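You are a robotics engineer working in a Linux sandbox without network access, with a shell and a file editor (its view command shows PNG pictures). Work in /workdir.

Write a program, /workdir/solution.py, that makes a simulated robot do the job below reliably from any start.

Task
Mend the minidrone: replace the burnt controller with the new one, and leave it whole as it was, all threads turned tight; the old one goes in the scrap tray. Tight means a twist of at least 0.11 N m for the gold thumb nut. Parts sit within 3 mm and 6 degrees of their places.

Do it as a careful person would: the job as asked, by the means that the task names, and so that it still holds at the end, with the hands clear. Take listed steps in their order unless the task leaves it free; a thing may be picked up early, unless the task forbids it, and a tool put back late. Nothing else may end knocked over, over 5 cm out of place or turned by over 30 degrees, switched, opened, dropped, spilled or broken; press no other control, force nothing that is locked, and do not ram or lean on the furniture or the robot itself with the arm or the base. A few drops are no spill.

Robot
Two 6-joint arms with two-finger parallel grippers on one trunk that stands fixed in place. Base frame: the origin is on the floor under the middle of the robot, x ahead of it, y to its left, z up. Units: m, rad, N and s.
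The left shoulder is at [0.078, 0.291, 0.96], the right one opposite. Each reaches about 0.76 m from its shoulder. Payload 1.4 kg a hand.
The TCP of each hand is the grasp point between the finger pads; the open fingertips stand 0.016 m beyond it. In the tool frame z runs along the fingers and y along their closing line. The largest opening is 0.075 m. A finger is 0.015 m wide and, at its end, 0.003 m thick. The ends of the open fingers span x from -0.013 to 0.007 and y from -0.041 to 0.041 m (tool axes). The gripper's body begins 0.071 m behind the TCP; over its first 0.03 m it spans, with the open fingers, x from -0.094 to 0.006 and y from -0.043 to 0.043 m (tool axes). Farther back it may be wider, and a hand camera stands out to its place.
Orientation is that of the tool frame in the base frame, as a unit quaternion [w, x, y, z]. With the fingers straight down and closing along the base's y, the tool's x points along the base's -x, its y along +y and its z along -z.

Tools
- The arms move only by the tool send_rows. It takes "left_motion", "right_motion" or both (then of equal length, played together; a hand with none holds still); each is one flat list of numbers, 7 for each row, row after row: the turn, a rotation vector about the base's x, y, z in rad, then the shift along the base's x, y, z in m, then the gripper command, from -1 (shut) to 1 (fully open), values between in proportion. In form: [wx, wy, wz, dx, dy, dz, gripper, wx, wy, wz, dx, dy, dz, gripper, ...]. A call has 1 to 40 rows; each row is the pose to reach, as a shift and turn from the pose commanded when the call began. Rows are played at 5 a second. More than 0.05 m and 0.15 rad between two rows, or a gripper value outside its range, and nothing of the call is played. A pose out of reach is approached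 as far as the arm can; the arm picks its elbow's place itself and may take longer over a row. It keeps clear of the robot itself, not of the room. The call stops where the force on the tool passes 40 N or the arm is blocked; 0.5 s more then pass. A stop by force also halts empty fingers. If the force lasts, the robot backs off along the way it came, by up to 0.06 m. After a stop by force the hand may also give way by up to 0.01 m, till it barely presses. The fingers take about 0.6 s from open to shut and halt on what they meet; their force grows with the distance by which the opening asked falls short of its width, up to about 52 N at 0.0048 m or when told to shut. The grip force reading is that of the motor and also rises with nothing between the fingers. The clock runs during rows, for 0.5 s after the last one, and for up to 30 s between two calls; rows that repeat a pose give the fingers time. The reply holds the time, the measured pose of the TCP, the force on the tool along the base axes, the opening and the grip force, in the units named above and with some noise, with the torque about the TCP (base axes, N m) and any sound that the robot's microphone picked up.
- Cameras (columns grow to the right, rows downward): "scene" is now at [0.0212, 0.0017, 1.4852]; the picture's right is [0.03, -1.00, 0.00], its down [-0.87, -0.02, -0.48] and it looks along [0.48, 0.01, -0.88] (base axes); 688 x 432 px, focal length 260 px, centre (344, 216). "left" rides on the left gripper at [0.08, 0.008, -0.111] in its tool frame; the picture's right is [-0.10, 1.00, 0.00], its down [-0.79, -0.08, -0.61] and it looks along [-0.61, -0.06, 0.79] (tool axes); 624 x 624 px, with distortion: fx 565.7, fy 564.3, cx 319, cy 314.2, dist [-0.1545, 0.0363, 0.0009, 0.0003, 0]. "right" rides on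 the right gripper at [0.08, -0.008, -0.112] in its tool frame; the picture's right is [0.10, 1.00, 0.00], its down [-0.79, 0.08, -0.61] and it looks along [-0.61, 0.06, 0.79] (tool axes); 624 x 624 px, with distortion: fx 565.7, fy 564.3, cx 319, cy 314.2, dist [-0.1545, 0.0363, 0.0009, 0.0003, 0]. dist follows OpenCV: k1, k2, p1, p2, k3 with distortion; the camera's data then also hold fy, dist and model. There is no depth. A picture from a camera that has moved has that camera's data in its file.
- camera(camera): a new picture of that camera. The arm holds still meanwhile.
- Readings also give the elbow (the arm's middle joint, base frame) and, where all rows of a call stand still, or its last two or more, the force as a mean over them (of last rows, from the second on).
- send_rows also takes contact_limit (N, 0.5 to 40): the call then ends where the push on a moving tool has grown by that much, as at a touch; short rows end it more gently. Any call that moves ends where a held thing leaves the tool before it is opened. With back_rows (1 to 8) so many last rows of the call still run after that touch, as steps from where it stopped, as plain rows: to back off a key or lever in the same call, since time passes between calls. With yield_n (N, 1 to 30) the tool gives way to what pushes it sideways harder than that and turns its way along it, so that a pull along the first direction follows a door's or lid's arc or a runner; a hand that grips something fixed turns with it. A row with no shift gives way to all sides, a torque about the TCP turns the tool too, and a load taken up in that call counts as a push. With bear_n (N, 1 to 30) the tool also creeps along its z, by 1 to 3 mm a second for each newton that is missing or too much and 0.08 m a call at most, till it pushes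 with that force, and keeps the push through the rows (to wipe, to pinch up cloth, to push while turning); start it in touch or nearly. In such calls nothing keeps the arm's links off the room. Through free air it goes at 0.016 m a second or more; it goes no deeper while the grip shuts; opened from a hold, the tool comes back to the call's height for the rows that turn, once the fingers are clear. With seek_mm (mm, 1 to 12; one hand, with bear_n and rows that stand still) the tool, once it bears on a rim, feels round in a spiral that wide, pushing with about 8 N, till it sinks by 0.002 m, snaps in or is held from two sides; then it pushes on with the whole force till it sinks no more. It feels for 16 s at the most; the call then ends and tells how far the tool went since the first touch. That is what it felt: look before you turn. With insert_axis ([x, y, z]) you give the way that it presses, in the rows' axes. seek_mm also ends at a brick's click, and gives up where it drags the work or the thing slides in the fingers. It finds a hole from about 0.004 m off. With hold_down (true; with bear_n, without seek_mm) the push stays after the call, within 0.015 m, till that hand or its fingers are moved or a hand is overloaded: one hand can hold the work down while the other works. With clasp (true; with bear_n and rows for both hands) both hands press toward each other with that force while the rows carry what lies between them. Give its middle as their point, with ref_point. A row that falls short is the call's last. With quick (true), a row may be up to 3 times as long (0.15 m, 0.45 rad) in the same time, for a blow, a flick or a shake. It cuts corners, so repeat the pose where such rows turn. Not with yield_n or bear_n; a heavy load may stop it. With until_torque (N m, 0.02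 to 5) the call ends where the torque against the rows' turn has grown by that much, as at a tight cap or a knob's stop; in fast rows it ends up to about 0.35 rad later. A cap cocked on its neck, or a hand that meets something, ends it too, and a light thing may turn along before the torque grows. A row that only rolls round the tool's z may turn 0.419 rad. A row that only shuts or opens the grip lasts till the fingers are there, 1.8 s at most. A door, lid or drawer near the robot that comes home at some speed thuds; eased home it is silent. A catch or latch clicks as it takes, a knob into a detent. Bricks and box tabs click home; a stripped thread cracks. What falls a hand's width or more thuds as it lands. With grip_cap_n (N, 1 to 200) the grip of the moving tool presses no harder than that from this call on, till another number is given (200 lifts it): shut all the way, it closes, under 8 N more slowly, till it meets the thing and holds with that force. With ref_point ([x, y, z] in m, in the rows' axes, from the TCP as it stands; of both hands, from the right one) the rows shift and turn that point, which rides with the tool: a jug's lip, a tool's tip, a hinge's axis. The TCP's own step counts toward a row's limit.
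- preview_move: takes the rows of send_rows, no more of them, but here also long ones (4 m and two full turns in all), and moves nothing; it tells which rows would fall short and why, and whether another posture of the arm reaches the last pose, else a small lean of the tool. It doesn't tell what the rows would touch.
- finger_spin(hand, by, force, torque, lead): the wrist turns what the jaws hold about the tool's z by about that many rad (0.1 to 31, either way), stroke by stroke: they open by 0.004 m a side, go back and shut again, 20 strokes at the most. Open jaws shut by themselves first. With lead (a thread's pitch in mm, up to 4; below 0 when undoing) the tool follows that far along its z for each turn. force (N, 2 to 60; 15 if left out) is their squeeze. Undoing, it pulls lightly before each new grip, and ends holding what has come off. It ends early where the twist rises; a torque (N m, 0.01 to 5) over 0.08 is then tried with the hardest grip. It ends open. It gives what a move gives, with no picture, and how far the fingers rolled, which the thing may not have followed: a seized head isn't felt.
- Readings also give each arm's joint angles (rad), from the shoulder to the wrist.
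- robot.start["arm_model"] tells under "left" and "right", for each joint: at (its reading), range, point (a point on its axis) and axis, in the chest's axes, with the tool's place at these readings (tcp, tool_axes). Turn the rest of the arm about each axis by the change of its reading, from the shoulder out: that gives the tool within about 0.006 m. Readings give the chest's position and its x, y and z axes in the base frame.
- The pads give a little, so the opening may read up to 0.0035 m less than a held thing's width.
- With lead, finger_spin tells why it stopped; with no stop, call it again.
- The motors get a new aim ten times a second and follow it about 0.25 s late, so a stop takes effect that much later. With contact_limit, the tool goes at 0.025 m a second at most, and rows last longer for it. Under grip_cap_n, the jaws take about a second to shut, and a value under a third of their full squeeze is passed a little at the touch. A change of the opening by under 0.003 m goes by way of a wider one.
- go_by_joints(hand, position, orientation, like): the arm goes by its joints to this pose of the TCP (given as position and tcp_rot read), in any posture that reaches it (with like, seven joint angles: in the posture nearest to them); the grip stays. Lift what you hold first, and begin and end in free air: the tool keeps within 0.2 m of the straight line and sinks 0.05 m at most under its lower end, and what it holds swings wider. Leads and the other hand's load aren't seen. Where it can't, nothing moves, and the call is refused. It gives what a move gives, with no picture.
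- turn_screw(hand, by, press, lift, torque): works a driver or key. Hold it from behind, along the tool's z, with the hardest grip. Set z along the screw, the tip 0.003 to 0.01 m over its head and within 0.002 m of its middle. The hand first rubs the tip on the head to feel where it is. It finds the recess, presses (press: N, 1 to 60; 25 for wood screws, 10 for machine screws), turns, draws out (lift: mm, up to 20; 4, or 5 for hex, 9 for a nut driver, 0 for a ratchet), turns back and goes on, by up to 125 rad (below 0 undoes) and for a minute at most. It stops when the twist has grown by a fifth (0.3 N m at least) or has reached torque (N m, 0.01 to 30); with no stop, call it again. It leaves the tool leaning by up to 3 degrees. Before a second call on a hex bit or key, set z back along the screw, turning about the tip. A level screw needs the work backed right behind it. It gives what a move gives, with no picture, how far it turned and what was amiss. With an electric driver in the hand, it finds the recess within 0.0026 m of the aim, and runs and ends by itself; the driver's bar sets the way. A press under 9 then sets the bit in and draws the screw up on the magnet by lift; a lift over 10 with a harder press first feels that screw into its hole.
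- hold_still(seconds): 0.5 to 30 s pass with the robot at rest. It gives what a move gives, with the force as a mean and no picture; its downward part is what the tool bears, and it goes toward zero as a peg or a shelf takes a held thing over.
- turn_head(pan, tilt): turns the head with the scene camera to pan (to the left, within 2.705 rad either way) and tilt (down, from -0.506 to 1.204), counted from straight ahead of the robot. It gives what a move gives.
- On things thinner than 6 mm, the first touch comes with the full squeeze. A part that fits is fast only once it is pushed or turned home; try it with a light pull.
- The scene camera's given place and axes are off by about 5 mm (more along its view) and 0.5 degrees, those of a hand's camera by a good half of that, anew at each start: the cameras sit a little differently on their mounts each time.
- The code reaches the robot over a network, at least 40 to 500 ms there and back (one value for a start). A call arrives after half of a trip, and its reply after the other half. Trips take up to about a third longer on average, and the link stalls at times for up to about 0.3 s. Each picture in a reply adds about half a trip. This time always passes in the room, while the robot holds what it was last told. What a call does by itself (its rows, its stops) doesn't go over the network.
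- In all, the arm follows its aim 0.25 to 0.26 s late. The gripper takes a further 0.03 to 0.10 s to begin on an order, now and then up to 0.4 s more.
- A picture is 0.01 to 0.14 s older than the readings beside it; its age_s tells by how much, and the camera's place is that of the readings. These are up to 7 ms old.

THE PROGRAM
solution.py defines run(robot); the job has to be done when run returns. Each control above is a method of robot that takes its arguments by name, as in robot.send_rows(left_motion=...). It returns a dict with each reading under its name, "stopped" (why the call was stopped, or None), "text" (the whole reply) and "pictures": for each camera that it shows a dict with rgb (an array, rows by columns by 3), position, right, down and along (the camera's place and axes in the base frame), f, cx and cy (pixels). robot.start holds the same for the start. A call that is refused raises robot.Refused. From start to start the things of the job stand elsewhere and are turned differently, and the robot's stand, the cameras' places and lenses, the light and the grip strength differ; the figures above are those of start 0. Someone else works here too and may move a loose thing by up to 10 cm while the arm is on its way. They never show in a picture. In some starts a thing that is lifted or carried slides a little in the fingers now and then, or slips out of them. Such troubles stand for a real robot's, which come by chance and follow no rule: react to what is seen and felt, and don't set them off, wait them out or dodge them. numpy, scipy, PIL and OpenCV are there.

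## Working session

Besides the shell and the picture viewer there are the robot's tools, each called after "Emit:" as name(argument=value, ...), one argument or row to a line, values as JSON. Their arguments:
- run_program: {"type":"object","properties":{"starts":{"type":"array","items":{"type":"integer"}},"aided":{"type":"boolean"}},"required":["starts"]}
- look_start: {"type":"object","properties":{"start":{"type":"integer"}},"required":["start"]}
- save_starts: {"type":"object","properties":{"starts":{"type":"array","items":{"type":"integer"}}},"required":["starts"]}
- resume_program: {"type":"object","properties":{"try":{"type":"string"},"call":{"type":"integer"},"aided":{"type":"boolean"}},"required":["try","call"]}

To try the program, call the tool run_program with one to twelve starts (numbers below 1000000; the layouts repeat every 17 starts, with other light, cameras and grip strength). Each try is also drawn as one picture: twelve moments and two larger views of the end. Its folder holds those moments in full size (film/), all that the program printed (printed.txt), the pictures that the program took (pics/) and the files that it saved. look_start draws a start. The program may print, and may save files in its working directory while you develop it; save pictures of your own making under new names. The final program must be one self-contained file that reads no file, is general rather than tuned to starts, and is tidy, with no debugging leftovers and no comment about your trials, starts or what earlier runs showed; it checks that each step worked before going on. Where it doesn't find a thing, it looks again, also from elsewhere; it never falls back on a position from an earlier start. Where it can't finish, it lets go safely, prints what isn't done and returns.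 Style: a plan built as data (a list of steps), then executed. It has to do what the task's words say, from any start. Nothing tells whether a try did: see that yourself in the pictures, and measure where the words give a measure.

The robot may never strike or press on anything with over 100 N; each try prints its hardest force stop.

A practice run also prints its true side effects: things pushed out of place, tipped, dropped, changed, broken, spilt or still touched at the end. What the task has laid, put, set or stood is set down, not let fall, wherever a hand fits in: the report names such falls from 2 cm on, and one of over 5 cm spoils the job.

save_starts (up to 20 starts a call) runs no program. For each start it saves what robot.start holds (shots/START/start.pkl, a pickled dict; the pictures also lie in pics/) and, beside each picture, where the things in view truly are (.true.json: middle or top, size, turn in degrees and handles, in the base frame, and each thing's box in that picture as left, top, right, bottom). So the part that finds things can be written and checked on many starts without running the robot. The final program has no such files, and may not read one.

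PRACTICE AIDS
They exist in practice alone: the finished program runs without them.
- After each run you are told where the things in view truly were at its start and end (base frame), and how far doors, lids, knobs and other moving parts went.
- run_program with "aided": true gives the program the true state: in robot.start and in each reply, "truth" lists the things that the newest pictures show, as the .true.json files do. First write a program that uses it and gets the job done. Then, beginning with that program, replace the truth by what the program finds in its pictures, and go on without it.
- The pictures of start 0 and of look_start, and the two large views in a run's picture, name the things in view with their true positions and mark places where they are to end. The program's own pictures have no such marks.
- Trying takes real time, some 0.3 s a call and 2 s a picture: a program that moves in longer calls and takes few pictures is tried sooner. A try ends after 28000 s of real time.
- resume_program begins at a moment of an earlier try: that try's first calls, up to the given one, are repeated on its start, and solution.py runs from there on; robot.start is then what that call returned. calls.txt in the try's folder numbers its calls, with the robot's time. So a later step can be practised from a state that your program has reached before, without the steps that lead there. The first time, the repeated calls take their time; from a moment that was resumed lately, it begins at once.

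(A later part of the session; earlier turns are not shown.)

```bash
cd /workdir; cat build.sh; cat src/a_geometry.py src/b_vision.py
```

```text
#!/bin/bash
cd /workdir; cat src/a_geometry.py src/b_vision.py src/c_models.py src/d_arm.py src/e_bench.py src/z_dev.py src/x_common.py src/$1.py > solution.py; python3 -m py_compile solution.py
import cv2
import numpy as np
from scipy.spatial import ConvexHull
from scipy.spatial.transform import Rotation


# ------------------------------------------------------------------ geometry

def rot(vector):
    return cv2.Rodrigues(np.asarray(vector, float))[0]


def rotvec(matrix):
    return Rotation.from_matrix(matrix).as_rotvec()


def pose(turn=np.eye(3), place=(0, 0, 0)):
    T = np.eye(4)
    T[:3, :3], T[:3, 3] = turn, place
    return T


def shift(x=0.0, y=0.0, z=0.0):
    return pose(place=(x, y, z))


def spin(yaw):
    return pose(rot([0, 0, yaw]))


def twist(x):
    """The pose given by three shifts and a rotation vector."""
    return pose(rot(x[3:]), x[:3])


def inv(T):
    return pose(T[:3, :3].T, -T[:3, :3].T @ T[:3, 3])


def apply(T, points):
    return np.asarray(points) @ T[:3, :3].T + T[:3, 3]


def difference(A, B):
    """Shift and turn, in the outer axes, that take pose B to pose A."""
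    return np.r_[A[:3, 3] - B[:3, 3], rotvec(A[:3, :3] @ B[:3, :3].T)]


def moved(T, step):
    return pose(rot(step[3:]) @ T[:3, :3], T[:3, 3] + step[:3])


def wrap(angle):
    return (angle + np.pi) % (2 * np.pi) - np.pi


def yaw_of(T):
    return np.arctan2(T[1, 0] - T[0, 1], T[0, 0] + T[1, 1])


def lean_of(T):
    return np.arccos(np.clip(T[2, 2], -1, 1))


def level(T, z):
    """The pose stood upright at height z."""
    return shift(T[0, 3], T[1, 3], z) @ spin(yaw_of(T))


def circle(radius, centre=(0, 0), corners=24):
    angles = np.arange(corners) * 2 * np.pi / corners
    return np.c_[np.cos(angles), np.sin(angles)] * radius + centre


def box(half_x, half_y, rounding=0.0, centre=(0, 0)):
    points = []
    for quarter, (sx, sy) in enumerate([(1, 1), (-1, 1), (-1, -1), (1, -1)]):
        for part in np.linspace(0, 1, 4) if rounding else [0]:
            angle = (quarter + part) * np.pi / 2
            points.append([sx * (half_x - rounding) + rounding * np.cos(angle),
                           sy * (half_y - rounding) + rounding * np.sin(angle)])
    return np.array(points) + centre


# -------------------------------------------------------------------- vision

# Weights of red, green and blue that are higher inside a surface than around it.
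PINK, WOOD, GOLD = (.5, -1, .5), (.6, .4, -.5), (.5, .5, -1)
GREEN, PURPLE, RED = (-.5, 1, -.5), (.2, -1, .8), (1, -.5, -.5)
LIGHT, DARK = (.4, .4, .2), (-.4, -.4, -.2)


class View:
    """A picture with its lens."""

    def __init__(self, picture):
        self.rgb = np.asarray(picture['rgb'], np.float32)
        self.smooth = cv2.GaussianBlur(self.rgb, (0, 0), 0.7)
        self.size = np.array(self.rgb.shape[1::-1])
        self.focal = np.array([picture['f'], picture.get('fy', picture['f'])])
        self.centre = np.array([picture['cx'], picture['cy']])
        self.dist = np.array(picture.get('dist', np.zeros(5)), float)
        axes = np.array([picture['right'], picture['down'], picture['along']]).T
        self.given = pose(rot(rotvec(axes)), picture['position'])

    def pixels(self, points):
        depth = np.maximum(points[..., 2], 1e-3)
        x, y = points[..., 0] / depth, points[..., 1] / depth
        r = np.minimum(x * x + y * y, 1.2)
        k1, k2, p1, p2, k3 = self.dist
        gain = 1 + r * (k1 + r * (k2 + r * k3))
        return np.stack([x * gain + 2 * p1 * x * y + p2 * (r + 2 * x * x),
                         y * gain + p1 * (r + 2 * y * y) + 2 * p2 * x * y], -1) * self.focal + self.centre

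    def rays(self, pixels):
        matrix = np.array([[self.focal[0], 0, self.centre[0]], [0, self.focal[1], self.centre[1]], [0, 0, 1]])
        flat = cv2.undistortPoints(np.array(pixels, float).reshape(-1, 1, 2), matrix, self.dist)[:, 0]
        return np.c_[flat, np.ones(len(flat))]

    def shows(self, points):
        uv = self.pixels(points)
        return (points[:, 2] > 0.02) & (uv > 4).all(1) & (uv < self.size - 5).all(1)

    def colours(self, uv):
        uv = uv.astype(np.float32)
        return cv2.remap(self.smooth, uv[..., 0], uv[..., 1], cv2.INTER_CUBIC, borderMode=cv2.BORDER_REPLICATE)

    def normals(self, C, points, tangents):
        """Where edge points appear, and the outward direction of their edge there."""
        uv = self.pixels(apply(C, points))
        along = self.pixels(apply(C, points + tangents * 1e-4)) - uv
        along /= np.linalg.norm(along, axis=1)[:, None] + 1e-12
        return uv, np.c_[-along[:, 1], along[:, 0]]

    def edges(self, uv, normals, tints, reach):
        """Offset and trust of the best edge across each point; without tints, any change of colour counts."""
        steps = np.arange(-reach - 1, reach + 1.01, 0.5)
        line = self.colours(uv[:, None] + steps[None, :, None] * normals[:, None])
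        drop, steps = line[:, :-2] - line[:, 2:], steps[1:-1]
        slope = np.linalg.norm(drop, axis=2) if tints is None else np.einsum('nsc,nc->ns', drop, tints)
        rows, last = np.arange(len(uv)), len(steps) - 2
        peak = np.clip((slope * np.exp(-.5 * (steps / reach) ** 2)).argmax(1), 1, last)
        for _ in range(2):
            here = slope[rows, peak]
            peak = np.clip(peak + (slope[rows, peak + 1] > here) - (slope[rows, peak - 1] > here), 1, last)
        before, here, after = (slope[rows, peak + i] for i in (-1, 0, 1))
        found = (here >= before) & (here >= after)
        offset = steps[peak] + found * .25 * (before - after) / np.minimum(before - 2 * here + after, -1e-6)
        return offset, np.clip((here * found - 2) / 8, 0, 1)


class Prism:
    """A convex upright piece of a model. With a tint, its outline is looked for; if solid, it hides others."""

    def __init__(self, outline, bottom, top, tint=None, solid=True, spacing=0.003):
        self.corners, self.bottom, self.top = np.array(outline, float), bottom, top
        self.tint, self.solid, self.spacing = tint, solid and top > bottom, spacing
        sides = np.roll(self.corners, -1, 0) - self.corners
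        lengths = np.linalg.norm(sides, axis=1)
        self.along = sides / lengths[:, None]
        self.outward = np.c_[self.along[:, 1], -self.along[:, 0]]
        self.offsets = (self.outward * self.corners).sum(1)
        counts = np.maximum(1, np.round(lengths / spacing).astype(int))
        self.side = np.repeat(np.arange(len(sides)), counts)
        parts = np.concatenate([(np.arange(n) + .5) / n for n in counts])
        self.points = self.corners[self.side] + sides[self.side] * parts[:, None]
        self.planes = np.r_[np.c_[self.outward, 0 * lengths, -self.offsets], [[0, 0, 1, -top], [0, 0, -1, bottom]]]

    def outline(self, eye):
        """Points and tangents of the silhouette seen from above."""
        facing = self.outward @ eye[:2] > self.offsets
        heights = np.where(facing[self.side], self.bottom, self.top)
        points, tangents = [np.c_[self.points, heights]], [np.c_[self.along[self.side], 0 * heights]]
        heights = np.arange(self.bottom + self.spacing / 2, self.top - self.spacing / 2, self.spacing / 1.5)
        for i in np.nonzero(facing != np.roll(facing, 1))[0]:
            points.append(np.c_[np.tile(self.corners[i], (len(heights), 1)), heights])
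            tangents.append(np.tile([0, 0, -1. if facing[i] else 1.], (len(heights), 1)))
        return np.concatenate(points), np.concatenate(tangents)


def hidden(points, planes):
    """Which points lie in or behind a convex body, all in the camera's frame."""
    slope = points @ planes[:, :3].T
    with np.errstate(divide='ignore', invalid='ignore'):
        cut = -planes[:, 3] / slope
    enters, leaves = np.where(slope < 0, cut, 0).max(1), np.where(slope > 0, cut, 1).min(1)
    return (enters < leaves) & (enters < 0.995)


def visible_edges(view, models, poses, screens):
    """For each model at its pose, the points, tangents and tints of the edges that nothing hides."""
    solids = [(piece, piece.planes @ inv(C)) for model, C in zip(models, poses) for piece in model if piece.solid]
    solids += [(None, planes) for planes in screens]
    lines = [(i, piece, *piece.outline(inv(C)[:3, 3]))
             for i, (model, C) in enumerate(zip(models, poses)) for piece in model if piece.tint]
    line = np.concatenate([np.full(len(points), n) for n, (_, _, points, _) in enumerate(lines)])
    points, tangents = (np.concatenate([entry[k] for entry in lines]) for k in (2, 3))
    seen = np.concatenate([apply(poses[i], points) for i, _, points, _ in lines])
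    keep = np.nonzero(view.shows(seen))[0]
    for solid, planes in solids:
        own = np.array([piece is solid for _, piece, _, _ in lines])[line[keep]]
        keep = keep[own | ~hidden(seen[keep], planes)]
    owner = np.array([entry[0] for entry in lines])[line]
    tints = np.array([entry[1].tint for entry in lines], float)[line]
    return [(points[part], tangents[part], tints[part]) for part in (keep[owner[keep] == i] for i in range(len(models)))]


def refine(views, places, edges, spread, reaches):
    """Finds the numbers x that pull outlines onto the edges in the pictures.

    For each outline there is a view, and places(x) and edges(poses) give its pose in the camera's frame and
    its visible edges. Spread is how large each number may be. Gives x, and for each outline how many of its
    points lie on an edge and how many are in view."""
    spread = np.array(spread, float)
    free = np.nonzero(spread)[0]
    x, prior = np.zeros(len(spread)), np.diag(spread[free] ** -2)
    for reach in reaches:
        poses, matches = places(x), []
        for view, C, (points, tangents, tints) in zip(views, poses, edges(poses)):
            uv, normals = view.normals(C, points, tangents)
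            offset, trust = view.edges(uv, normals, tints, reach) if len(points) else (np.zeros(0), np.zeros(0))
            matches.append((view, points, uv + offset[:, None] * normals, normals, trust))
        for _ in range(3):
            tried = np.array([places(x)] + [places(x + 1e-5 * nudge) for nudge in np.eye(len(x))[free]])
            normal, pull, counts = prior.copy(), prior @ x[free], []
            for i, (view, points, aims, normals, trust) in enumerate(matches):
                seen = points @ tried[:, i, :3, :3].transpose(0, 2, 1) + tried[:, i, None, :3, 3]
                misses = ((view.pixels(seen) - aims) * normals).sum(-1)
                miss, slopes = misses[0], (misses[1:] - misses[0]) / 1e-5
                weight = trust / (1 + (3 * miss / reach) ** 2) ** 2
                normal += (slopes * weight) @ slopes.T
                pull += slopes @ (weight * miss)
                counts.append((trust[np.abs(miss) < 1].sum(), len(miss)))
            x[free] -= np.linalg.solve(normal, pull)
    return x, np.array(counts)


def slide(view, poses, edges, span, turns=(0,), scales=(1,)):
    """Shifts, turns and scales outlines together over the picture. Gives the best move in the camera's frame."""
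    points = np.concatenate([apply(C, edge[0]) for C, edge in zip(poses, edges)])
    tangents = np.concatenate([edge[1] @ C[:3, :3].T for C, edge in zip(poses, edges)])
    tints = np.concatenate([edge[2] for edge in edges])
    if not len(points):
        return np.eye(4)
    uv, normals = view.normals(np.eye(4), points, tangents)
    small = cv2.GaussianBlur(cv2.resize(view.rgb, None, fx=.25, fy=.25, interpolation=cv2.INTER_AREA), (0, 0), 0.8)
    half = int(span) // 4
    rim = half + 40
    slopes = np.pad(np.dstack([np.gradient(small, axis=1), np.gradient(small, axis=0)]), ((rim, rim), (rim, rim), (0, 0)))
    middle, best = uv.mean(0), (-np.inf,)
    weights = -np.c_[tints * normals[:, :1], tints * normals[:, 1:]].astype(np.float32)
    for turn in turns:
        for scale in scales:
            cells = np.round(((uv - middle) @ rot([0, 0, turn])[:2, :2].T * scale + middle - 1.5) / 4).astype(int) + rim
            score = sum(np.clip(slopes[v - half:v + half + 1, u - half:u + half + 1] @ weight, -3, 8)
                        for (u, v), weight in zip(cells, weights))
            row, column = np.unravel_index(score.argmax(), score.shape)
            best = max(best, (score.max(), turn, scale, 4. * (column - half), 4. * (row - half)))
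    _, turn, scale, *offset = best
    old, new = (ray / np.linalg.norm(ray) for ray in view.rays([middle, middle + offset]))
    depth = np.linalg.norm(points.mean(0))
    return pose(rot(np.cross(old, new)) @ rot(old * turn)) @ pose(place=old * depth * (1 / scale - 1))
```

```bash
cd /workdir; cat src/c_models.py src/d_arm.py
```

```text
# -------------------------------------------------------------------- models
# The drone's frame has its origin on the bench under its middle, and y toward its tail.
# Each loose part has its origin in the middle of its underside.

BENCH = 0.78
STUD_Y = 0.042


def jig_model():
    return [Prism(box(.08366, .08366), bottom, .0083 if bottom > .008 else .0082, WOOD, spacing=.006) for bottom in (.0008, .0083)]


def frame_model():
    model = [Prism(box(.015, .0617, .005), .0227, .0265, DARK),
             Prism(box(.023, .0235), .0227, .0265),
             Prism(box(.011, .011, centre=(0, -.058)), .026, .048)]
    for sx in (-1, 1):
        model.append(Prism(box(.0115, .0037, .001, (0, sx * STUD_Y)), .026, .052))
        for sy in (-1, 1):
            motor = np.array([sx, sy]) * .05805
            turn = rot([0, 0, np.arctan2(sy, sx)])[:2, :2]
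            model += [Prism(box(.03, .0054, centre=(.05, 0)) @ turn.T, .0227, .0265, DARK),
                      Prism(circle(.0125, motor, 12), .009, .026),
                      Prism(circle(.0102, motor, 12), .020, .038),
                      Prism(circle(.0105, motor), .03845, .04045, PINK),
                      Prism(circle(.0025, motor, 6), .040, .052)]
    return model


def nut_model():
    return [Prism(circle(.0099), .0073, .019, GOLD),
            Prism(circle(.00277, corners=12), .0191, .0191, DARK)]


def canopy_model():
    return [Prism(box(.0182, .054, .006), 0, .0018, DARK),
            Prism(box(.0133, .01255), .002, .0059, PINK),
            Prism(box(.008, .008), .004, .020)]


def board_model():
    return [Prism(box(.02, .02, .004), 0, .009, PURPLE)]


def controller_model():
    return [Prism(box(.0215, .0215, .004), 0, .009, GREEN)]


# The outline of a finger as its hand's camera sees it: x, y outward from the pad, z in the tool frame.
FINGER_CORNERS = np.array([[-.04515, .00197, -.028], [-.01809, .00015, .00205], [-.00526, .0001, .016],
                           [.00508, .00012, .016], [.00609, .0025, .016], [.00575, .00305, .015],
                           [.00572, .00552, .001], [.00596, .00761, -.0116], [.00615, .0193, -.04]])
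FINGER_EDGES = [(0, 1, 16), (1, 2, 8), (2, 3, 4), (3, 4, 3), (5, 6, 8), (6, 7, 6), (7, 8, 12)]
# Sections through a finger: z, least x, greatest y.
FINGER_SECTIONS = [(.016, -.0053, .003), (-.012, -.031, .0077), (-.07, -.08, .032)]


def finger_outline(gap):
    points, tangents = [], []
    for side in (1, -1):
        corners = (FINGER_CORNERS + [0, gap / 2, 0]) * [1, side, 1]
        for a, b, count in FINGER_EDGES:
            edge = corners[b] - corners[a]
            points.append(corners[a] + (np.arange(count)[:, None] + .5) / count * edge)
            tangents.append(np.tile(edge / np.linalg.norm(edge), (count, 1)))
    return np.concatenate(points), np.concatenate(tangents), None


def hand_bodies(gap):
    """Fingers and palm as convex bodies in the tool frame."""
    hulls = [[[x, y, z] for x in (-.1, .012) for y in (-.1, .1) for z in (-.058, -.1)]]
    for side in (1, -1):
        for pair in zip(FINGER_SECTIONS, FINGER_SECTIONS[1:]):
            hulls.append([[x, side * (gap / 2 + y), z] for z, back, out in pair for x in (back, .006) for y in (0, out)])
    return [ConvexHull(hull).equations - [0, 0, 0, .0007] for hull in hulls]


# ---------------------------------------------------------------------- arms

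JOINTS = [0, 1, 3, 4, 5, 6]                                  # the third joint of the readings never moves
FRICTION = np.array([7.5, 28, 15, 16, 16, 15]) * 1e-3        # how far each joint trails its command
DOWNWARD = np.array([1, 1, 1, -1, 1, 1])                     # the ways the joints turn on a last approach
WIDE = 0.075


class Trouble(Exception):
    """A step did not come off."""


def hand_turn(yaw, tilt):
    """Fingers down and leaning by tilt toward yaw, with the camera behind them."""
    return pose(rot([0, 0, yaw]) @ rot([0, -tilt, 0]) @ np.diag([-1., 1, -1]))


class Chain:
    """The kinematics of one arm."""

    def __init__(self, start, side):
        model, chest = start['arm_model'][side], np.array(start['chest position'])
        self.axes = np.array(model['axis'])[JOINTS]
        self.axes /= np.linalg.norm(self.axes, axis=1)[:, None]
        self.points = np.array(model['point'])[JOINTS] + chest
        self.rest = np.array(model['at'])[JOINTS]
        self.range = np.array(model['range'])[JOINTS]
        self.tool = pose(rot(rotvec(np.array(model['tool_axes']).T)), model['tcp'] + chest)

    def forward(self, q):
        """The tool's pose and its Jacobian."""
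        T, points, axes = np.eye(4), [], []
        for axis, point, angle in zip(self.axes, self.points, q - self.rest):
            points.append(apply(T, point))
            axes.append(T[:3, :3] @ axis)
            turn = rot(axis * angle)
            T = T @ pose(turn, point - turn @ point)
        T = T @ self.tool
        return T, np.r_[np.cross(axes, T[:3, 3] - points).T, np.transpose(axes)]

    def pose(self, q):
        return self.forward(q)[0]

    def bearing(self, T):
        return np.arctan2(T[1, 3] - self.points[0, 1], T[0, 3] - self.points[0, 0])

    def guess(self, T):
        """Rough joint angles for T, with the elbow up."""
        sense, bearing = self.axes[0, 2], self.bearing(T)
        return np.array([sense * bearing, .6, 1.3, 1, 1.57, sense * wrap(bearing - np.arctan2(-T[1, 0], -T[0, 0]))])

    def solve(self, T, q):
        """The joint angles near q that give T, or None."""
        q = np.array(q, float)
        for _ in range(40):
            at, J = self.forward(q)
            error = difference(T, at)
            if np.abs(error).max() < 1e-6:
                return q
            step = np.linalg.solve(J.T @ J + 1e-6 * np.eye(6), J.T @ error)
            q += step * min(1, 0.4 / np.abs(step).max())
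        return None


class Arm:
    """One arm with its hand camera. Poses are true ones: the joint readings plus the offsets last seen."""

    def __init__(self, robot, side):
        self.robot, self.side, self.chain = robot, side, Chain(robot.start, side)
        self.offsets, self.bias = np.zeros(6), np.zeros(6)
        self.take(robot.start)
        self.command, self.aim, self.opening = self.q.copy(), self.q.copy(), self.gap
        view = View(robot.start['pictures'][side])
        self.given_mount = inv(self.chain.pose(self.q)) @ view.given
        self.mount, self.finger_views = self.given_mount, []

    def take(self, reply):
        """Merges the rounded readings of joints and tool into joint angles."""
        q = np.array(reply[self.side + '_joint angles'])[JOINTS]
        w, *xyz = reply[self.side + '_tcp_rot']
        at, J = self.chain.forward(q)
        error = difference(pose(Rotation.from_quat([*xyz, w]).as_matrix(), reply[self.side + '_position']), at)
        weight = 1 / np.repeat([7e-5, 6e-4], 3)
        self.q = q + np.linalg.lstsq(np.r_[J * weight[:, None], np.eye(6) / 5e-4],
                                     np.r_[error * weight, np.zeros(6)], rcond=None)[0]
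        self.gap = reply[self.side + '_finger_gap']
        return reply

    @property
    def tool(self):
        return self.chain.pose(self.q + self.offsets)

    @property
    def eye(self):
        return self.tool @ self.mount

    def angles(self, T, near=None):
        """The readings at which the tool is at T."""
        q = self.chain.solve(T, (self.q if near is None else near) + self.offsets)
        if q is None:
            raise Trouble('a pose is out of reach')
        return q - self.offsets

    def play(self, commands, openings=None, **options):
        """Sends joint commands as rows, with the fingers' opening for each."""
        openings = np.broadcast_to(self.opening if openings is None else openings, len(commands))
        most = (.13, .4) if options.get('quick') else (.045, .14)
        rows, last = [], self.command
        for command, opening in zip(commands, openings):
            step = difference(self.chain.pose(command), self.chain.pose(last))
            count = int(max(np.linalg.norm(step[:3]) / most[0], np.linalg.norm(step[3:]) / most[1])) + 1
            rows += [(last + (command - last) * (i + 1) / count, opening) for i in range(count)]
            last = command
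        for first in range(0, len(rows), 40):
            batch, origin = rows[first:first + 40], self.chain.pose(self.command)
            motion = [float(number) for command, opening in batch for number in
                      (*np.roll(difference(self.chain.pose(command), origin), 3), np.clip(2 * opening / WIDE - 1, -1, 1))]
            reply = self.take(self.robot.send_rows(**{self.side + '_motion': motion}, **options))
            self.command, self.opening = batch[-1]
            if reply['stopped']:
                self.command = self.q.copy()
                break
        return reply

    def ahead(self, path):
        """Commands that run ahead of a path of joint angles by what friction takes."""
        lead, last, commands = np.clip(self.command - self.bias - self.aim, -FRICTION, FRICTION), self.aim, []
        for q in path:
            lead = np.clip(lead + 4 * (q - last), -FRICTION, FRICTION)
            commands.append(q + lead + self.bias)
            last = q
        self.aim = last
        return commands

    def line(self, T, pace=.035):
        """Joint angles along the straight way to T, slowing toward its end."""
        start, path = self.chain.pose(self.aim + self.offsets), [self.aim]
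        way = difference(T, start)
        count = int(1.5 * max(np.linalg.norm(way[:3]), .25 * np.linalg.norm(way[3:])) / pace) + 2
        for part in np.linspace(0, 1, count + 1)[1:]:
            path.append(self.angles(moved(start, way * part * part * (3 - 2 * part)), path[-1]))
        return path[1:]

    def move(self, T, opening=None, pace=.035, **options):
        return self.play(self.ahead(self.line(T, pace)), opening, **options)

    def settle(self, T, opening=None, run_up=.02):
        """Comes to rest at T, all joints creeping up to it from the same side."""
        self.aim = self.angles(T)
        end = self.aim + self.bias + DOWNWARD * FRICTION
        start = self.aim + self.bias - DOWNWARD * (FRICTION + run_up)
        slack = self.aim + self.bias + DOWNWARD * (FRICTION - run_up - .004)
        self.play([start] * 3 + list(np.linspace(slack, end, int(run_up / .004) + 2)) + [end], opening)
        self.bias += .6 * (self.aim - self.q)

    def grip(self, opening, **options):
        return self.play([self.command] * 3, opening, **options)

    def picture(self):
        view = View(self.robot.camera(camera=self.side)['pictures'][self.side])
        self.q = self.chain.solve(view.given @ inv(self.given_mount), self.q)
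        return view

    def screens(self):
        return [planes @ self.mount for planes in hand_bodies(self.gap)]

    def calibrate(self, view):
        """Finds where the camera sits on the hand from the outline of the open fingers."""
        self.finger_views.append(view)
        views, C = self.finger_views, inv(self.given_mount)
        outlines = [finger_outline(WIDE)] * len(views)
        x, counts = refine(views, lambda x: [C @ twist(x)] * len(views), lambda poses: outlines,
                           [.003] * 6, (24, 18, 12, 8, 6, 4, 3, 2, 2))
        self.mount = inv(C @ twist(x))
        return counts[:, 0].sum() / counts[:, 1].sum()

    def anchor(self, eye):
        """Takes the camera's true pose, as a picture told it."""
        q = self.chain.solve(eye @ inv(self.mount), self.q + self.offsets)
        if q is not None:
            self.offsets = q - self.q
```

```bash
cd /workdir; cat src/e_bench.py src/z_dev.py src/x_common.py src/x3.py; cat tmp/lib.py; cat tmp/resume.py
```

```text
# ------------------------------------------------------ what is on the bench

# How far a thing may have moved between two looks, along and about its own axes.
FIXED = (0, 0, 0, 0, 0, 0)
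SEATED = (.0004, .0004, 0, 0, 0, .004)
THREADED = (0, 0, .001, 0, 0, 0)
LYING = (.003, .003, 0, 0, 0, .05)
HELD = (.001, .001, .001, .02, .02, .02)
LOOSE = (.003, .003, .003, .1, .1, .05)


class Thing:
    """Something with a model, and a pose on its base: another thing, an arm's tool, or the room (None)."""

    def __init__(self, name, model, base, local, play):
        self.name, self.model = name, model
        self.base, self.local, self.play = base, local, play
        self.seat = local
        self.met = self.shown = 0

    @property
    def pose(self):
        if self.base is None:
            return self.local
        return (self.base.tool if isinstance(self.base, Arm) else self.base.pose) @ self.local

    def hand_to(self, base, play):
        """Keeps its place in the room and takes another base."""
        here = self.pose
        self.base, self.local, self.play = base, np.eye(4), play
        self.local = inv(self.pose) @ here

    @property
    def share(self):
        return self.met / max(self.shown, 1)


def track(view, things, eye, arm, span, doubt):
    """Fits the camera's pose and the things' poses to a picture together. Gives the camera's pose."""
    pivot = pose(place=arm.tool[:3, 3])
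    models, screens = [thing.model for thing in things], arm.screens()

    priors = [thing.seat if thing.play is SEATED else thing.local for thing in things]

    def places(x):
        placed = {None: room @ pivot @ twist(x[:6]) @ inv(pivot), arm: inv(arm.mount)}
        for thing, prior, step in zip(things, priors, x[6:].reshape(-1, 6)):
            placed[thing] = placed[thing.base] @ prior @ twist(step)
        return [placed[thing] for thing in things]

    def edges(poses):
        return visible_edges(view, models, poses, screens)

    room = inv(eye)
    poses = places(np.zeros(6 + 6 * len(things)))
    lying = [pair for thing, *pair in zip(things, poses, edges(poses)) if thing.base is not arm]
    wide = span > 30
    room = slide(view, *zip(*lying), span, np.arange(-2, 3) * .04 if wide else (0,), (.93, 1, 1.07) if wide else (1,)) @ room
    spread = np.concatenate([np.repeat(doubt, 3)] + [thing.play for thing in things])
    x, counts = refine([view] * len(things), places, edges, spread, (10, 6, 4, 3, 2, 2))
    for thing, prior, step, count in zip(things, priors, x[6:].reshape(-1, 6), counts):
        thing.met, thing.shown = count
        if thing.share > .2:
            thing.local = prior @ twist(step)
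    return inv(room @ pivot @ twist(x[:6]) @ inv(pivot))


# ------------------------------------------------------------- dev harness
import pickle, traceback, time
np.set_printoptions(precision=4, suppress=True, linewidth=200)
LOG = []
def note(kind, **kw):
    LOG.append(dict(kind=kind, **kw))
def mm(x, d=1): return np.round(np.asarray(x) * 1000, d)
class Spy:
    def __init__(s, robot):
        s.r = robot; s.start = robot.start; s.Refused = robot.Refused; s.n = 0; s.truth = robot.start.get('truth'); s.t = 0
    def __getattr__(s, name):
        f = getattr(s.r, name)
        def call(**kw):
            s.n += 1
            o = f(**kw)
            if o.get('truth'): s.truth = o['truth']
            s.t = o.get('time_s', s.t)
            small = {k: v for k, v in o.items() if k != 'pictures'}
            small['pictures'] = {c: {k: v for k, v in p.items() if k != 'rgb'} for c, p in (o.get('pictures') or {}).items()}
            note('call', n=s.n, name=name, kw=kw, o=small)
            return o
        return call
    def true(s, name):
        return [t for t in s.truth if name in t['name'] and 'centre' in t]
def run(robot):
    spy = Spy(robot)
    try:
        main(spy)
    except Exception:
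        traceback.print_exc()
        print(traceback.format_exc())
    finally:
        st = {k: v for k, v in spy.start.items() if k != 'pictures'}
        st['pictures'] = {c: {k: v for k, v in p.items() if k != 'rgb'} for c, p in (spy.start.get('pictures') or {}).items()}
        pickle.dump((st, LOG), open('log.pkl', 'wb'))
PLAYS = 'FIXED SEATED THREADED LYING HELD LOOSE'.split()
def snapshot(job):
    nm = lambda b: None if b is None else b.side if isinstance(b, Arm) else b.name
    return pickle.loads(pickle.dumps(dict(
        arms={h: {k: v for k, v in a.__dict__.items() if k not in ('robot', 'chain', 'finger_views') and isinstance(v, (np.ndarray, float, int, str, tuple, np.floating))} for h, a in job.arms.items()},
        things=[dict(name=t.name, base=nm(t.base), local=t.local, seat=t.seat, play=([p for p in PLAYS if globals()[p] is t.play] or [t.play])[0]) for t in job.things])))
def restore(job, S):
    by = {t.name: t for t in job.things}; by.update(job.arms); by[None] = None
    for h, d in S['arms'].items(): job.arms[h].__dict__.update(d)
    for d in S['things']:
        t = by[d['name']]; t.base = by[d['base']]; t.local = d['local']; t.seat = d['seat']; t.play = globals()[d['play']] if isinstance(d['play'], str) else d['play']
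def resumed(spy):
    import base64, zlib
    st, S, n = pickle.loads(zlib.decompress(base64.b64decode(RESUME)))
    for p in st['pictures'].values(): p['rgb'] = np.zeros((8, 8, 3))
    spy.start = st; spy.n = n; spy.truth = st.get('truth')
    return S
GRIP = shift(.0015, 0, -.012)
def hold_at(P, low, yaw, tilt):
    return P @ shift(z=low + .004 * np.cos(tilt) + .007 * np.sin(tilt)) @ hand_turn(yaw, tilt) @ GRIP
def up(T, z): return shift(z=z) @ T
class Lab:
    def __init__(s, robot):
        s.robot = robot
        c = robot.true('minidrone frame')[0]['centre']
        s.arms = {h: Arm(robot, h) for h in ('left', 'right')}
        s.jig = Thing('jig', jig_model(), None, shift(c[0] - .0005, c[1], BENCH), FIXED)
        s.frame = Thing('frame', frame_model(), s.jig, np.eye(4), SEATED)
        s.old = Thing('old', controller_model(), s.frame, shift(z=.027), SEATED)
        s.board = Thing('board', board_model(), s.frame, shift(z=.036), SEATED)
        s.canopy = Thing('canopy', canopy_model(), s.frame, shift(z=.052), SEATED)
        s.nuts = [Thing('nut%d' % i, nut_model(), s.frame, shift(0, y, .054), THREADED) for i, y in enumerate((-STUD_Y, STUD_Y))]
        s.things = [s.jig, s.frame, s.old, s.board, s.canopy] + s.nuts
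    def look(s, A, span=20, tag='', calib=False, quiet=False):
        v = A.picture()
        if calib: A.calibrate(v)
        old = A.tool
        things = [t for t in s.things if t.base is A or not isinstance(t.base, Arm)]
        eye = track(v, things, A.eye, A, span, (.01, .05) if span > 30 else (.005, .012))
        met, shown = np.sum([(t.met, t.shown) for t in things if t.base is not A], 0)
        if met > .25 * shown and met > 20: A.anchor(eye)
        note('look', n=s.robot.n, side=A.side, eye=eye, mount=A.mount, gap=A.gap, tag=tag, q=A.q, offsets=A.offsets, state=snapshot(s), poses={t.name: t.pose for t in things}, counts={t.name: (t.met, t.shown) for t in things})
        if not quiet: print('%5.1f %-7s n=%d %d/%d jump' % (s.robot.t, tag, s.robot.n, met, shown), mm(difference(A.tool, old)[:3]), 'at', mm((inv(s.jig.pose) @ A.tool)[:3, 3]))
        return v
    def servo(s, A, goal, tol=.0008, tries=4, tag='', run_up=.02):
        for i in range(tries):
            A.settle(goal(), run_up=run_up)
            s.look(A, tag=tag, quiet=True)
            e = difference(A.tool, goal())
            print('%5.1f servo' % s.robot.t, tag, 'n=%d' % s.robot.n, mm(e))
            if np.linalg.norm(e[:2]) < tol and abs(e[2]) < 2 * tol: break
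    def truth(s, name):
        return [(mm(np.array(t['centre']) - s.jig.pose[:3, 3], 0).tolist(), t['yaw'], t['tilt']) for t in s.robot.true(name)]
def sweep(A, P, low, a0, a1, tilt, step=.38):
    n = int(abs(a1 - a0) / step) + 3
    speeds = np.minimum(1, .4 * np.minimum(np.arange(n) + 1, n - np.arange(n)))
    path = [A.aim]
    for a in a0 + (a1 - a0) * np.cumsum(speeds) / speeds.sum():
        path.append(A.angles(hold_at(P, low, a, tilt), path[-1]))
    return A.ahead(path[1:])
def main(robot):
    L = Lab(robot); A, B = L.arms['right'], L.arms['left']; W = L.jig.pose
    B.move(shift(.28, .38, .98) @ hand_turn(0, 0))
    A.move(W @ spin(A.chain.bearing(W)) @ shift(-.05, 0, .18) @ hand_turn(0, .1)); A.grip(WIDE)
    L.look(A, 90, 'survey', True)
    tilt = .26
    for k, nut in enumerate(L.nuts):
        az = A.chain.bearing(nut.pose); a0, a1 = az - 1.75, az + 1.75
        A.move(up(hold_at(nut.pose, .008, a0, tilt), .03)); A.grip(WIDE)
        L.look(A, 40, 'hover', True)
        A.grip(.034)
        L.servo(A, lambda: up(hold_at(nut.pose, .008, a0, tilt), .014), tag='above', tol=.002)
        A.move(hold_at(nut.pose, .008, a0, tilt), pace=.005)
        for i in range(18):
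            L.look(A, quiet=True, tag='start')
            e = difference(A.tool, hold_at(nut.pose, .008, a0, tilt)); A.bias += .5 * (A.aim - A.q)
            rise = nut.local[2, 3] - .054
            print('%5.1f n=%d rise %.2f' % (robot.t, robot.n, rise * 1000), mm(e[:3]), L.truth('nut')[::-1][k], int(nut.met), int(L.frame.met))
            here = A.command.copy(); P = level(nut.pose, nut.pose[2, 3])
            go = sweep(A, P, .008, a0, a1, tilt)
            if rise > .0048:
                o = A.play([here] + go, 0.0, quick=True, grip_cap_n=30)
                A.move(up(hold_at(P, .008, a1, tilt), .006), pace=.003)
                nut.play = (.002, .002, .004, 0, 0, 0); L.look(A, tag='pull'); nut.play = THREADED
                print('   pulled', mm(nut.local[:3, 3]), mm(L.frame.local[:3, 3]), L.truth('nut'), L.truth('frame'), A.gap)
                if nut.local[2, 3] - .054 > rise + .002: break
                nut.local[:2, 3] = 0, (2 * k - 1) * STUD_Y
                A.move(hold_at(P, .008, a1, tilt), pace=.003)
                here = A.command.copy(); back = sweep(A, P, .008, a1, a0, tilt)
                A.play([here] + back, .034, quick=True)
            else:
                back = sweep(A, P, .008, a1, a0, tilt)
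                o = A.play([here] + go + [go[-1]] * 2 + back, [0.] * (len(go) + 2) + [.034] * (len(back) + 1), quick=True, grip_cap_n=30)
                if o['stopped']: print(o['stopped'])
        nut.hand_to(A, HELD)
        A.move(up(A.tool, .025)); L.look(A, tag='lifted'); print('in hand', mm(nut.local[:3, 3]), L.truth('nut'))
        spot = W @ shift(-.108, -.025 + .05 * k)
        lay(L, A, nut, spot, az, .034)
    for part, low, opening, spot, yaw in ((L.canopy, .009, .03, W @ shift(-.02, -.11) @ spin(-np.pi / 2), 0), (L.board, .0015, .054, W @ shift(-.10, -.17), np.pi / 2), (L.old, .0015, .056, W @ shift(-.013, .16, .004), np.pi / 2)):
        for yy, back, z in ((0, .03, .13), (.8, .03, .11), (1.57, .02, .11)):
            A.move(W @ spin(yy) @ shift(-back, 0, z) @ hand_turn(0, .2), WIDE); A.grip(WIDE); L.look(A, 40, 'model')
        goal = lambda: hold_at(part.pose, low, np.pi / 2, .2)
        A.move(up(goal(), .03), opening)
        L.servo(A, lambda: up(goal(), .012), tag='above', tol=.0012)
        A.move(goal(), pace=.004); A.grip(opening); L.look(A, tag='down'); print(mm(difference(A.tool, goal())))
        o = A.grip(0., grip_cap_n=20); print('gap', A.gap, o['right_grasp_force'])
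        L.look(A, tag='gripped'); part.hand_to(A, HELD)
        A.move(up(A.tool, .012), pace=.003); L.look(A, tag='lift1'); print('in hand', mm(part.local[:3, 3]), L.truth('canopy'), L.truth('purple'), L.truth('burnt'), L.truth('frame'))
        A.move(up(A.tool, .03), pace=.006); L.look(A, tag='lift2'); print('in hand', mm(part.local[:3, 3]), L.truth('canopy'), L.truth('purple'), L.truth('burnt'), L.truth('frame'))
        lay(L, A, part, spot, None, opening)
    for yy, back, z in ((0, .03, .13), (0, .03, .09), (.8, .03, .09), (1.57, .02, .11), (1.57, .02, .08), (-.8, .02, .1)):
        A.move(W @ spin(yy) @ shift(-back, 0, z) @ hand_turn(0, .2), WIDE); A.grip(WIDE); L.look(A, 40, 'model')
def lay(L, A, part, spot, yaw, opening):
    if yaw is not None:
        T = level(part.pose, 0) @ inv(level(part.pose, part.pose[2, 3])) @ A.tool
        spot = spot @ spin(yaw - np.arctan2(-T[1, 0], -T[0, 0]) + yaw_of(part.pose))
    goal = lambda: spot @ inv(part.local)
    A.move(up(goal(), .09 - spot[2, 3] + BENCH)); A.move(up(goal(), .015)); A.grip(A.opening); L.look(A, 40, 'over')
    A.move(up(goal(), -.002), pace=.004); A.grip(A.opening); L.look(A, tag='laid')
    part.hand_to(None, LYING); part.local = level(part.local, spot[2, 3])
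    A.grip(opening); A.move(up(A.tool, .03), pace=.008); A.grip(opening); L.look(A, tag='left')
    print(part.name, mm((inv(L.jig.pose) @ part.pose)[:3, 3]), part.met, part.shown, L.truth('nut'), L.truth('canopy'), L.truth('purple'), L.truth('burnt'))
    A.move(up(A.tool, .06))
import pickle,json,glob,sys
for f in ('a_geometry','b_vision','c_models','d_arm','e_bench'): exec(open(f'/workdir/src/{f}.py').read())
np.set_printoptions(precision=3,suppress=True,linewidth=200)
exec(open('/workdir/tmp/rl.py').read())
def shot(s):
    st=pickle.load(open(f'/workdir/shots/{s}/start.pkl','rb'));T={}
    for f in glob.glob(f'/workdir/shots/{s}/pics/*.true.json'):
        for t in json.load(open(f))['things']: T[t['name']]=t
    return st,T
def overlay(view,models,poses,screens,scale=1,text=''):
    im=cv2.resize(view.rgb.astype(np.uint8),None,fx=scale,fy=scale,interpolation=cv2.INTER_CUBIC)
    for C,(p,t,c) in zip(poses,visible_edges(view,models,poses,screens)):
        if not len(p): continue
        uv,n=view.normals(C,p,t);off,tr=view.edges(uv,n,c,3)
        for a,o,w in zip(uv,off,tr):
            cv2.circle(im,tuple(np.round((a+.5)*scale-.5).astype(int)),1,(0,255,255) if abs(o)<1 and w>.3 else (255,0,0) if w>.3 else (0,0,255),-1)
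    cv2.putText(im,text,(4,14),0,.5,(255,255,0));return im
def sheet(ims,cols=3,fn='/workdir/tmp/a.png'):
    ims=list(ims)
    while len(ims)%cols: ims.append(0*ims[0])
    cv2.imwrite(fn,np.vstack([np.hstack(ims[i:i+cols]) for i in range(0,len(ims),cols)])[...,::-1])
from PIL import Image
def looks(run):
    d,st,L=rl(run);out={};files={c:sorted(glob.glob(d+f'/pics/*_{c}.png'))[1:] for c in('left','right','scene')};cnt={c:0 for c in files}
    for e in L:
        if e['kind']=='call':
            for c,p in e['o']['pictures'].items():
                out[e['n']]=dict(file=files[c][cnt[c]] if cnt[c]<len(files[c]) else None,meta=p,truth=e['o'].get('truth'));cnt[c]+=1
        elif e['kind']=='look': out[e['n']].update(e)
    return out
def pic(o): return dict(o['meta'],rgb=np.array(Image.open(o['file']).convert('RGB')))
def crop(o,box=(0,0,624,624),scale=1,gain=1):
    l,t,r,b=box;im=pic(o)['rgb'][t:b,l:r];im=np.clip(im*float(gain),0,255).astype(np.uint8);im=cv2.resize(im,None,fx=scale,fy=scale,interpolation=cv2.INTER_CUBIC)
    cv2.putText(im,'%s %s'%(o.get('n'),o.get('tag')),(4,14),0,.5,(255,255,0));return im
exec(open('/workdir/tmp/rl.py').read());import base64,zlib
d,st,L=rl(sys.argv[1]);n=int(sys.argv[2])
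e=[e for e in L if e.get('n')==n and 'state' in e][-1]
open('/workdir/solution.py','a').write('\nRESUME = %r\n'%base64.b64encode(zlib.compress(pickle.dumps((st,e['state'],n)))))
```

```bash
cd /workdir; ls runs; ls runs/013*; cat src/x4b.py; cat tmp/rl.py; cat runs/013_start1/calls.txt | tail -30
```

```text
002_start1
003_start1
004_start2
005_start1
005_start3
005_start7
006_start1
006_start7
007_start1
007_start10
007_start7
008_start0
008_start1
008_start10
008_start11
008_start12
008_start13
008_start14
008_start2
008_start3
008_start5
008_start7
008_start9
009_start1
010_start1
011_start1
012_start1
013_start1
calls.txt
film
film.png
log.pkl
pics
printed.txt
solution.py
def main(robot):
    S = resumed(robot); L = Lab(robot); restore(L, S); A = L.arms['right']; W = L.jig.pose
    tilt = .26; nut = L.nuts[0]
    az = A.chain.bearing(nut.pose); a0, a1 = az - 1.75, az + 1.75
    def rep(tag, o):
        nut.play = (.002, .002, .004, 0, 0, 0); L.look(A, tag=tag, quiet=True)
        print(tag, o['stopped'], 'F', o['right_wrist_force'], o['right_ft_torque'], 'nut', mm(nut.local[:3, 3]), 'tool', mm((inv(W) @ A.tool)[:3, 3]), L.truth('nut')[-1], L.truth('frame'), A.gap, 'lag', mm(A.command - A.q, 0))
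    P = level(nut.pose, nut.pose[2, 3])
    rep('shut', A.grip(0., grip_cap_n=30))
    for z in (.005, .008):
        rep('pull', A.move(up(hold_at(P, .008, a0, tilt), z), pace=.003))
    P = up(P, z)
    for i in range(9):
        rep('turn', A.play(sweep(A, P, .008, a0 + .35 * i, a0 + .35 * i + .35, tilt, .2)))
        if nut.local[2, 3] > .0615: break
import pickle,glob,sys
def rl(run):
    d=glob.glob(f'/workdir/runs/{run}*')[0];st,L=pickle.load(open(d+'/log.pkl','rb'));return d,st,L
25 69.2 s send_rows
26 69.3 s camera
27 76.7 s send_rows
28 76.8 s camera
29 84.2 s send_rows
30 84.3 s camera
31 91.4 s send_rows
32 91.5 s camera
33 98.9 s send_rows
34 99.0 s camera
35 106.3 s send_rows
36 106.5 s camera
37 108.5 s send_rows
38 108.6 s camera
39 110.4 s send_rows
40 110.5 s camera
41 112.1 s send_rows
42 112.3 s camera
43 114.0 s send_rows
44 114.2 s camera
45 116.1 s send_rows
46 116.3 s camera
47 118.0 s send_rows
48 118.2 s camera
49 119.9 s send_rows
50 120.1 s camera
51 121.8 s send_rows
52 122.0 s camera
53 123.7 s send_rows
54 123.9 s camera
```

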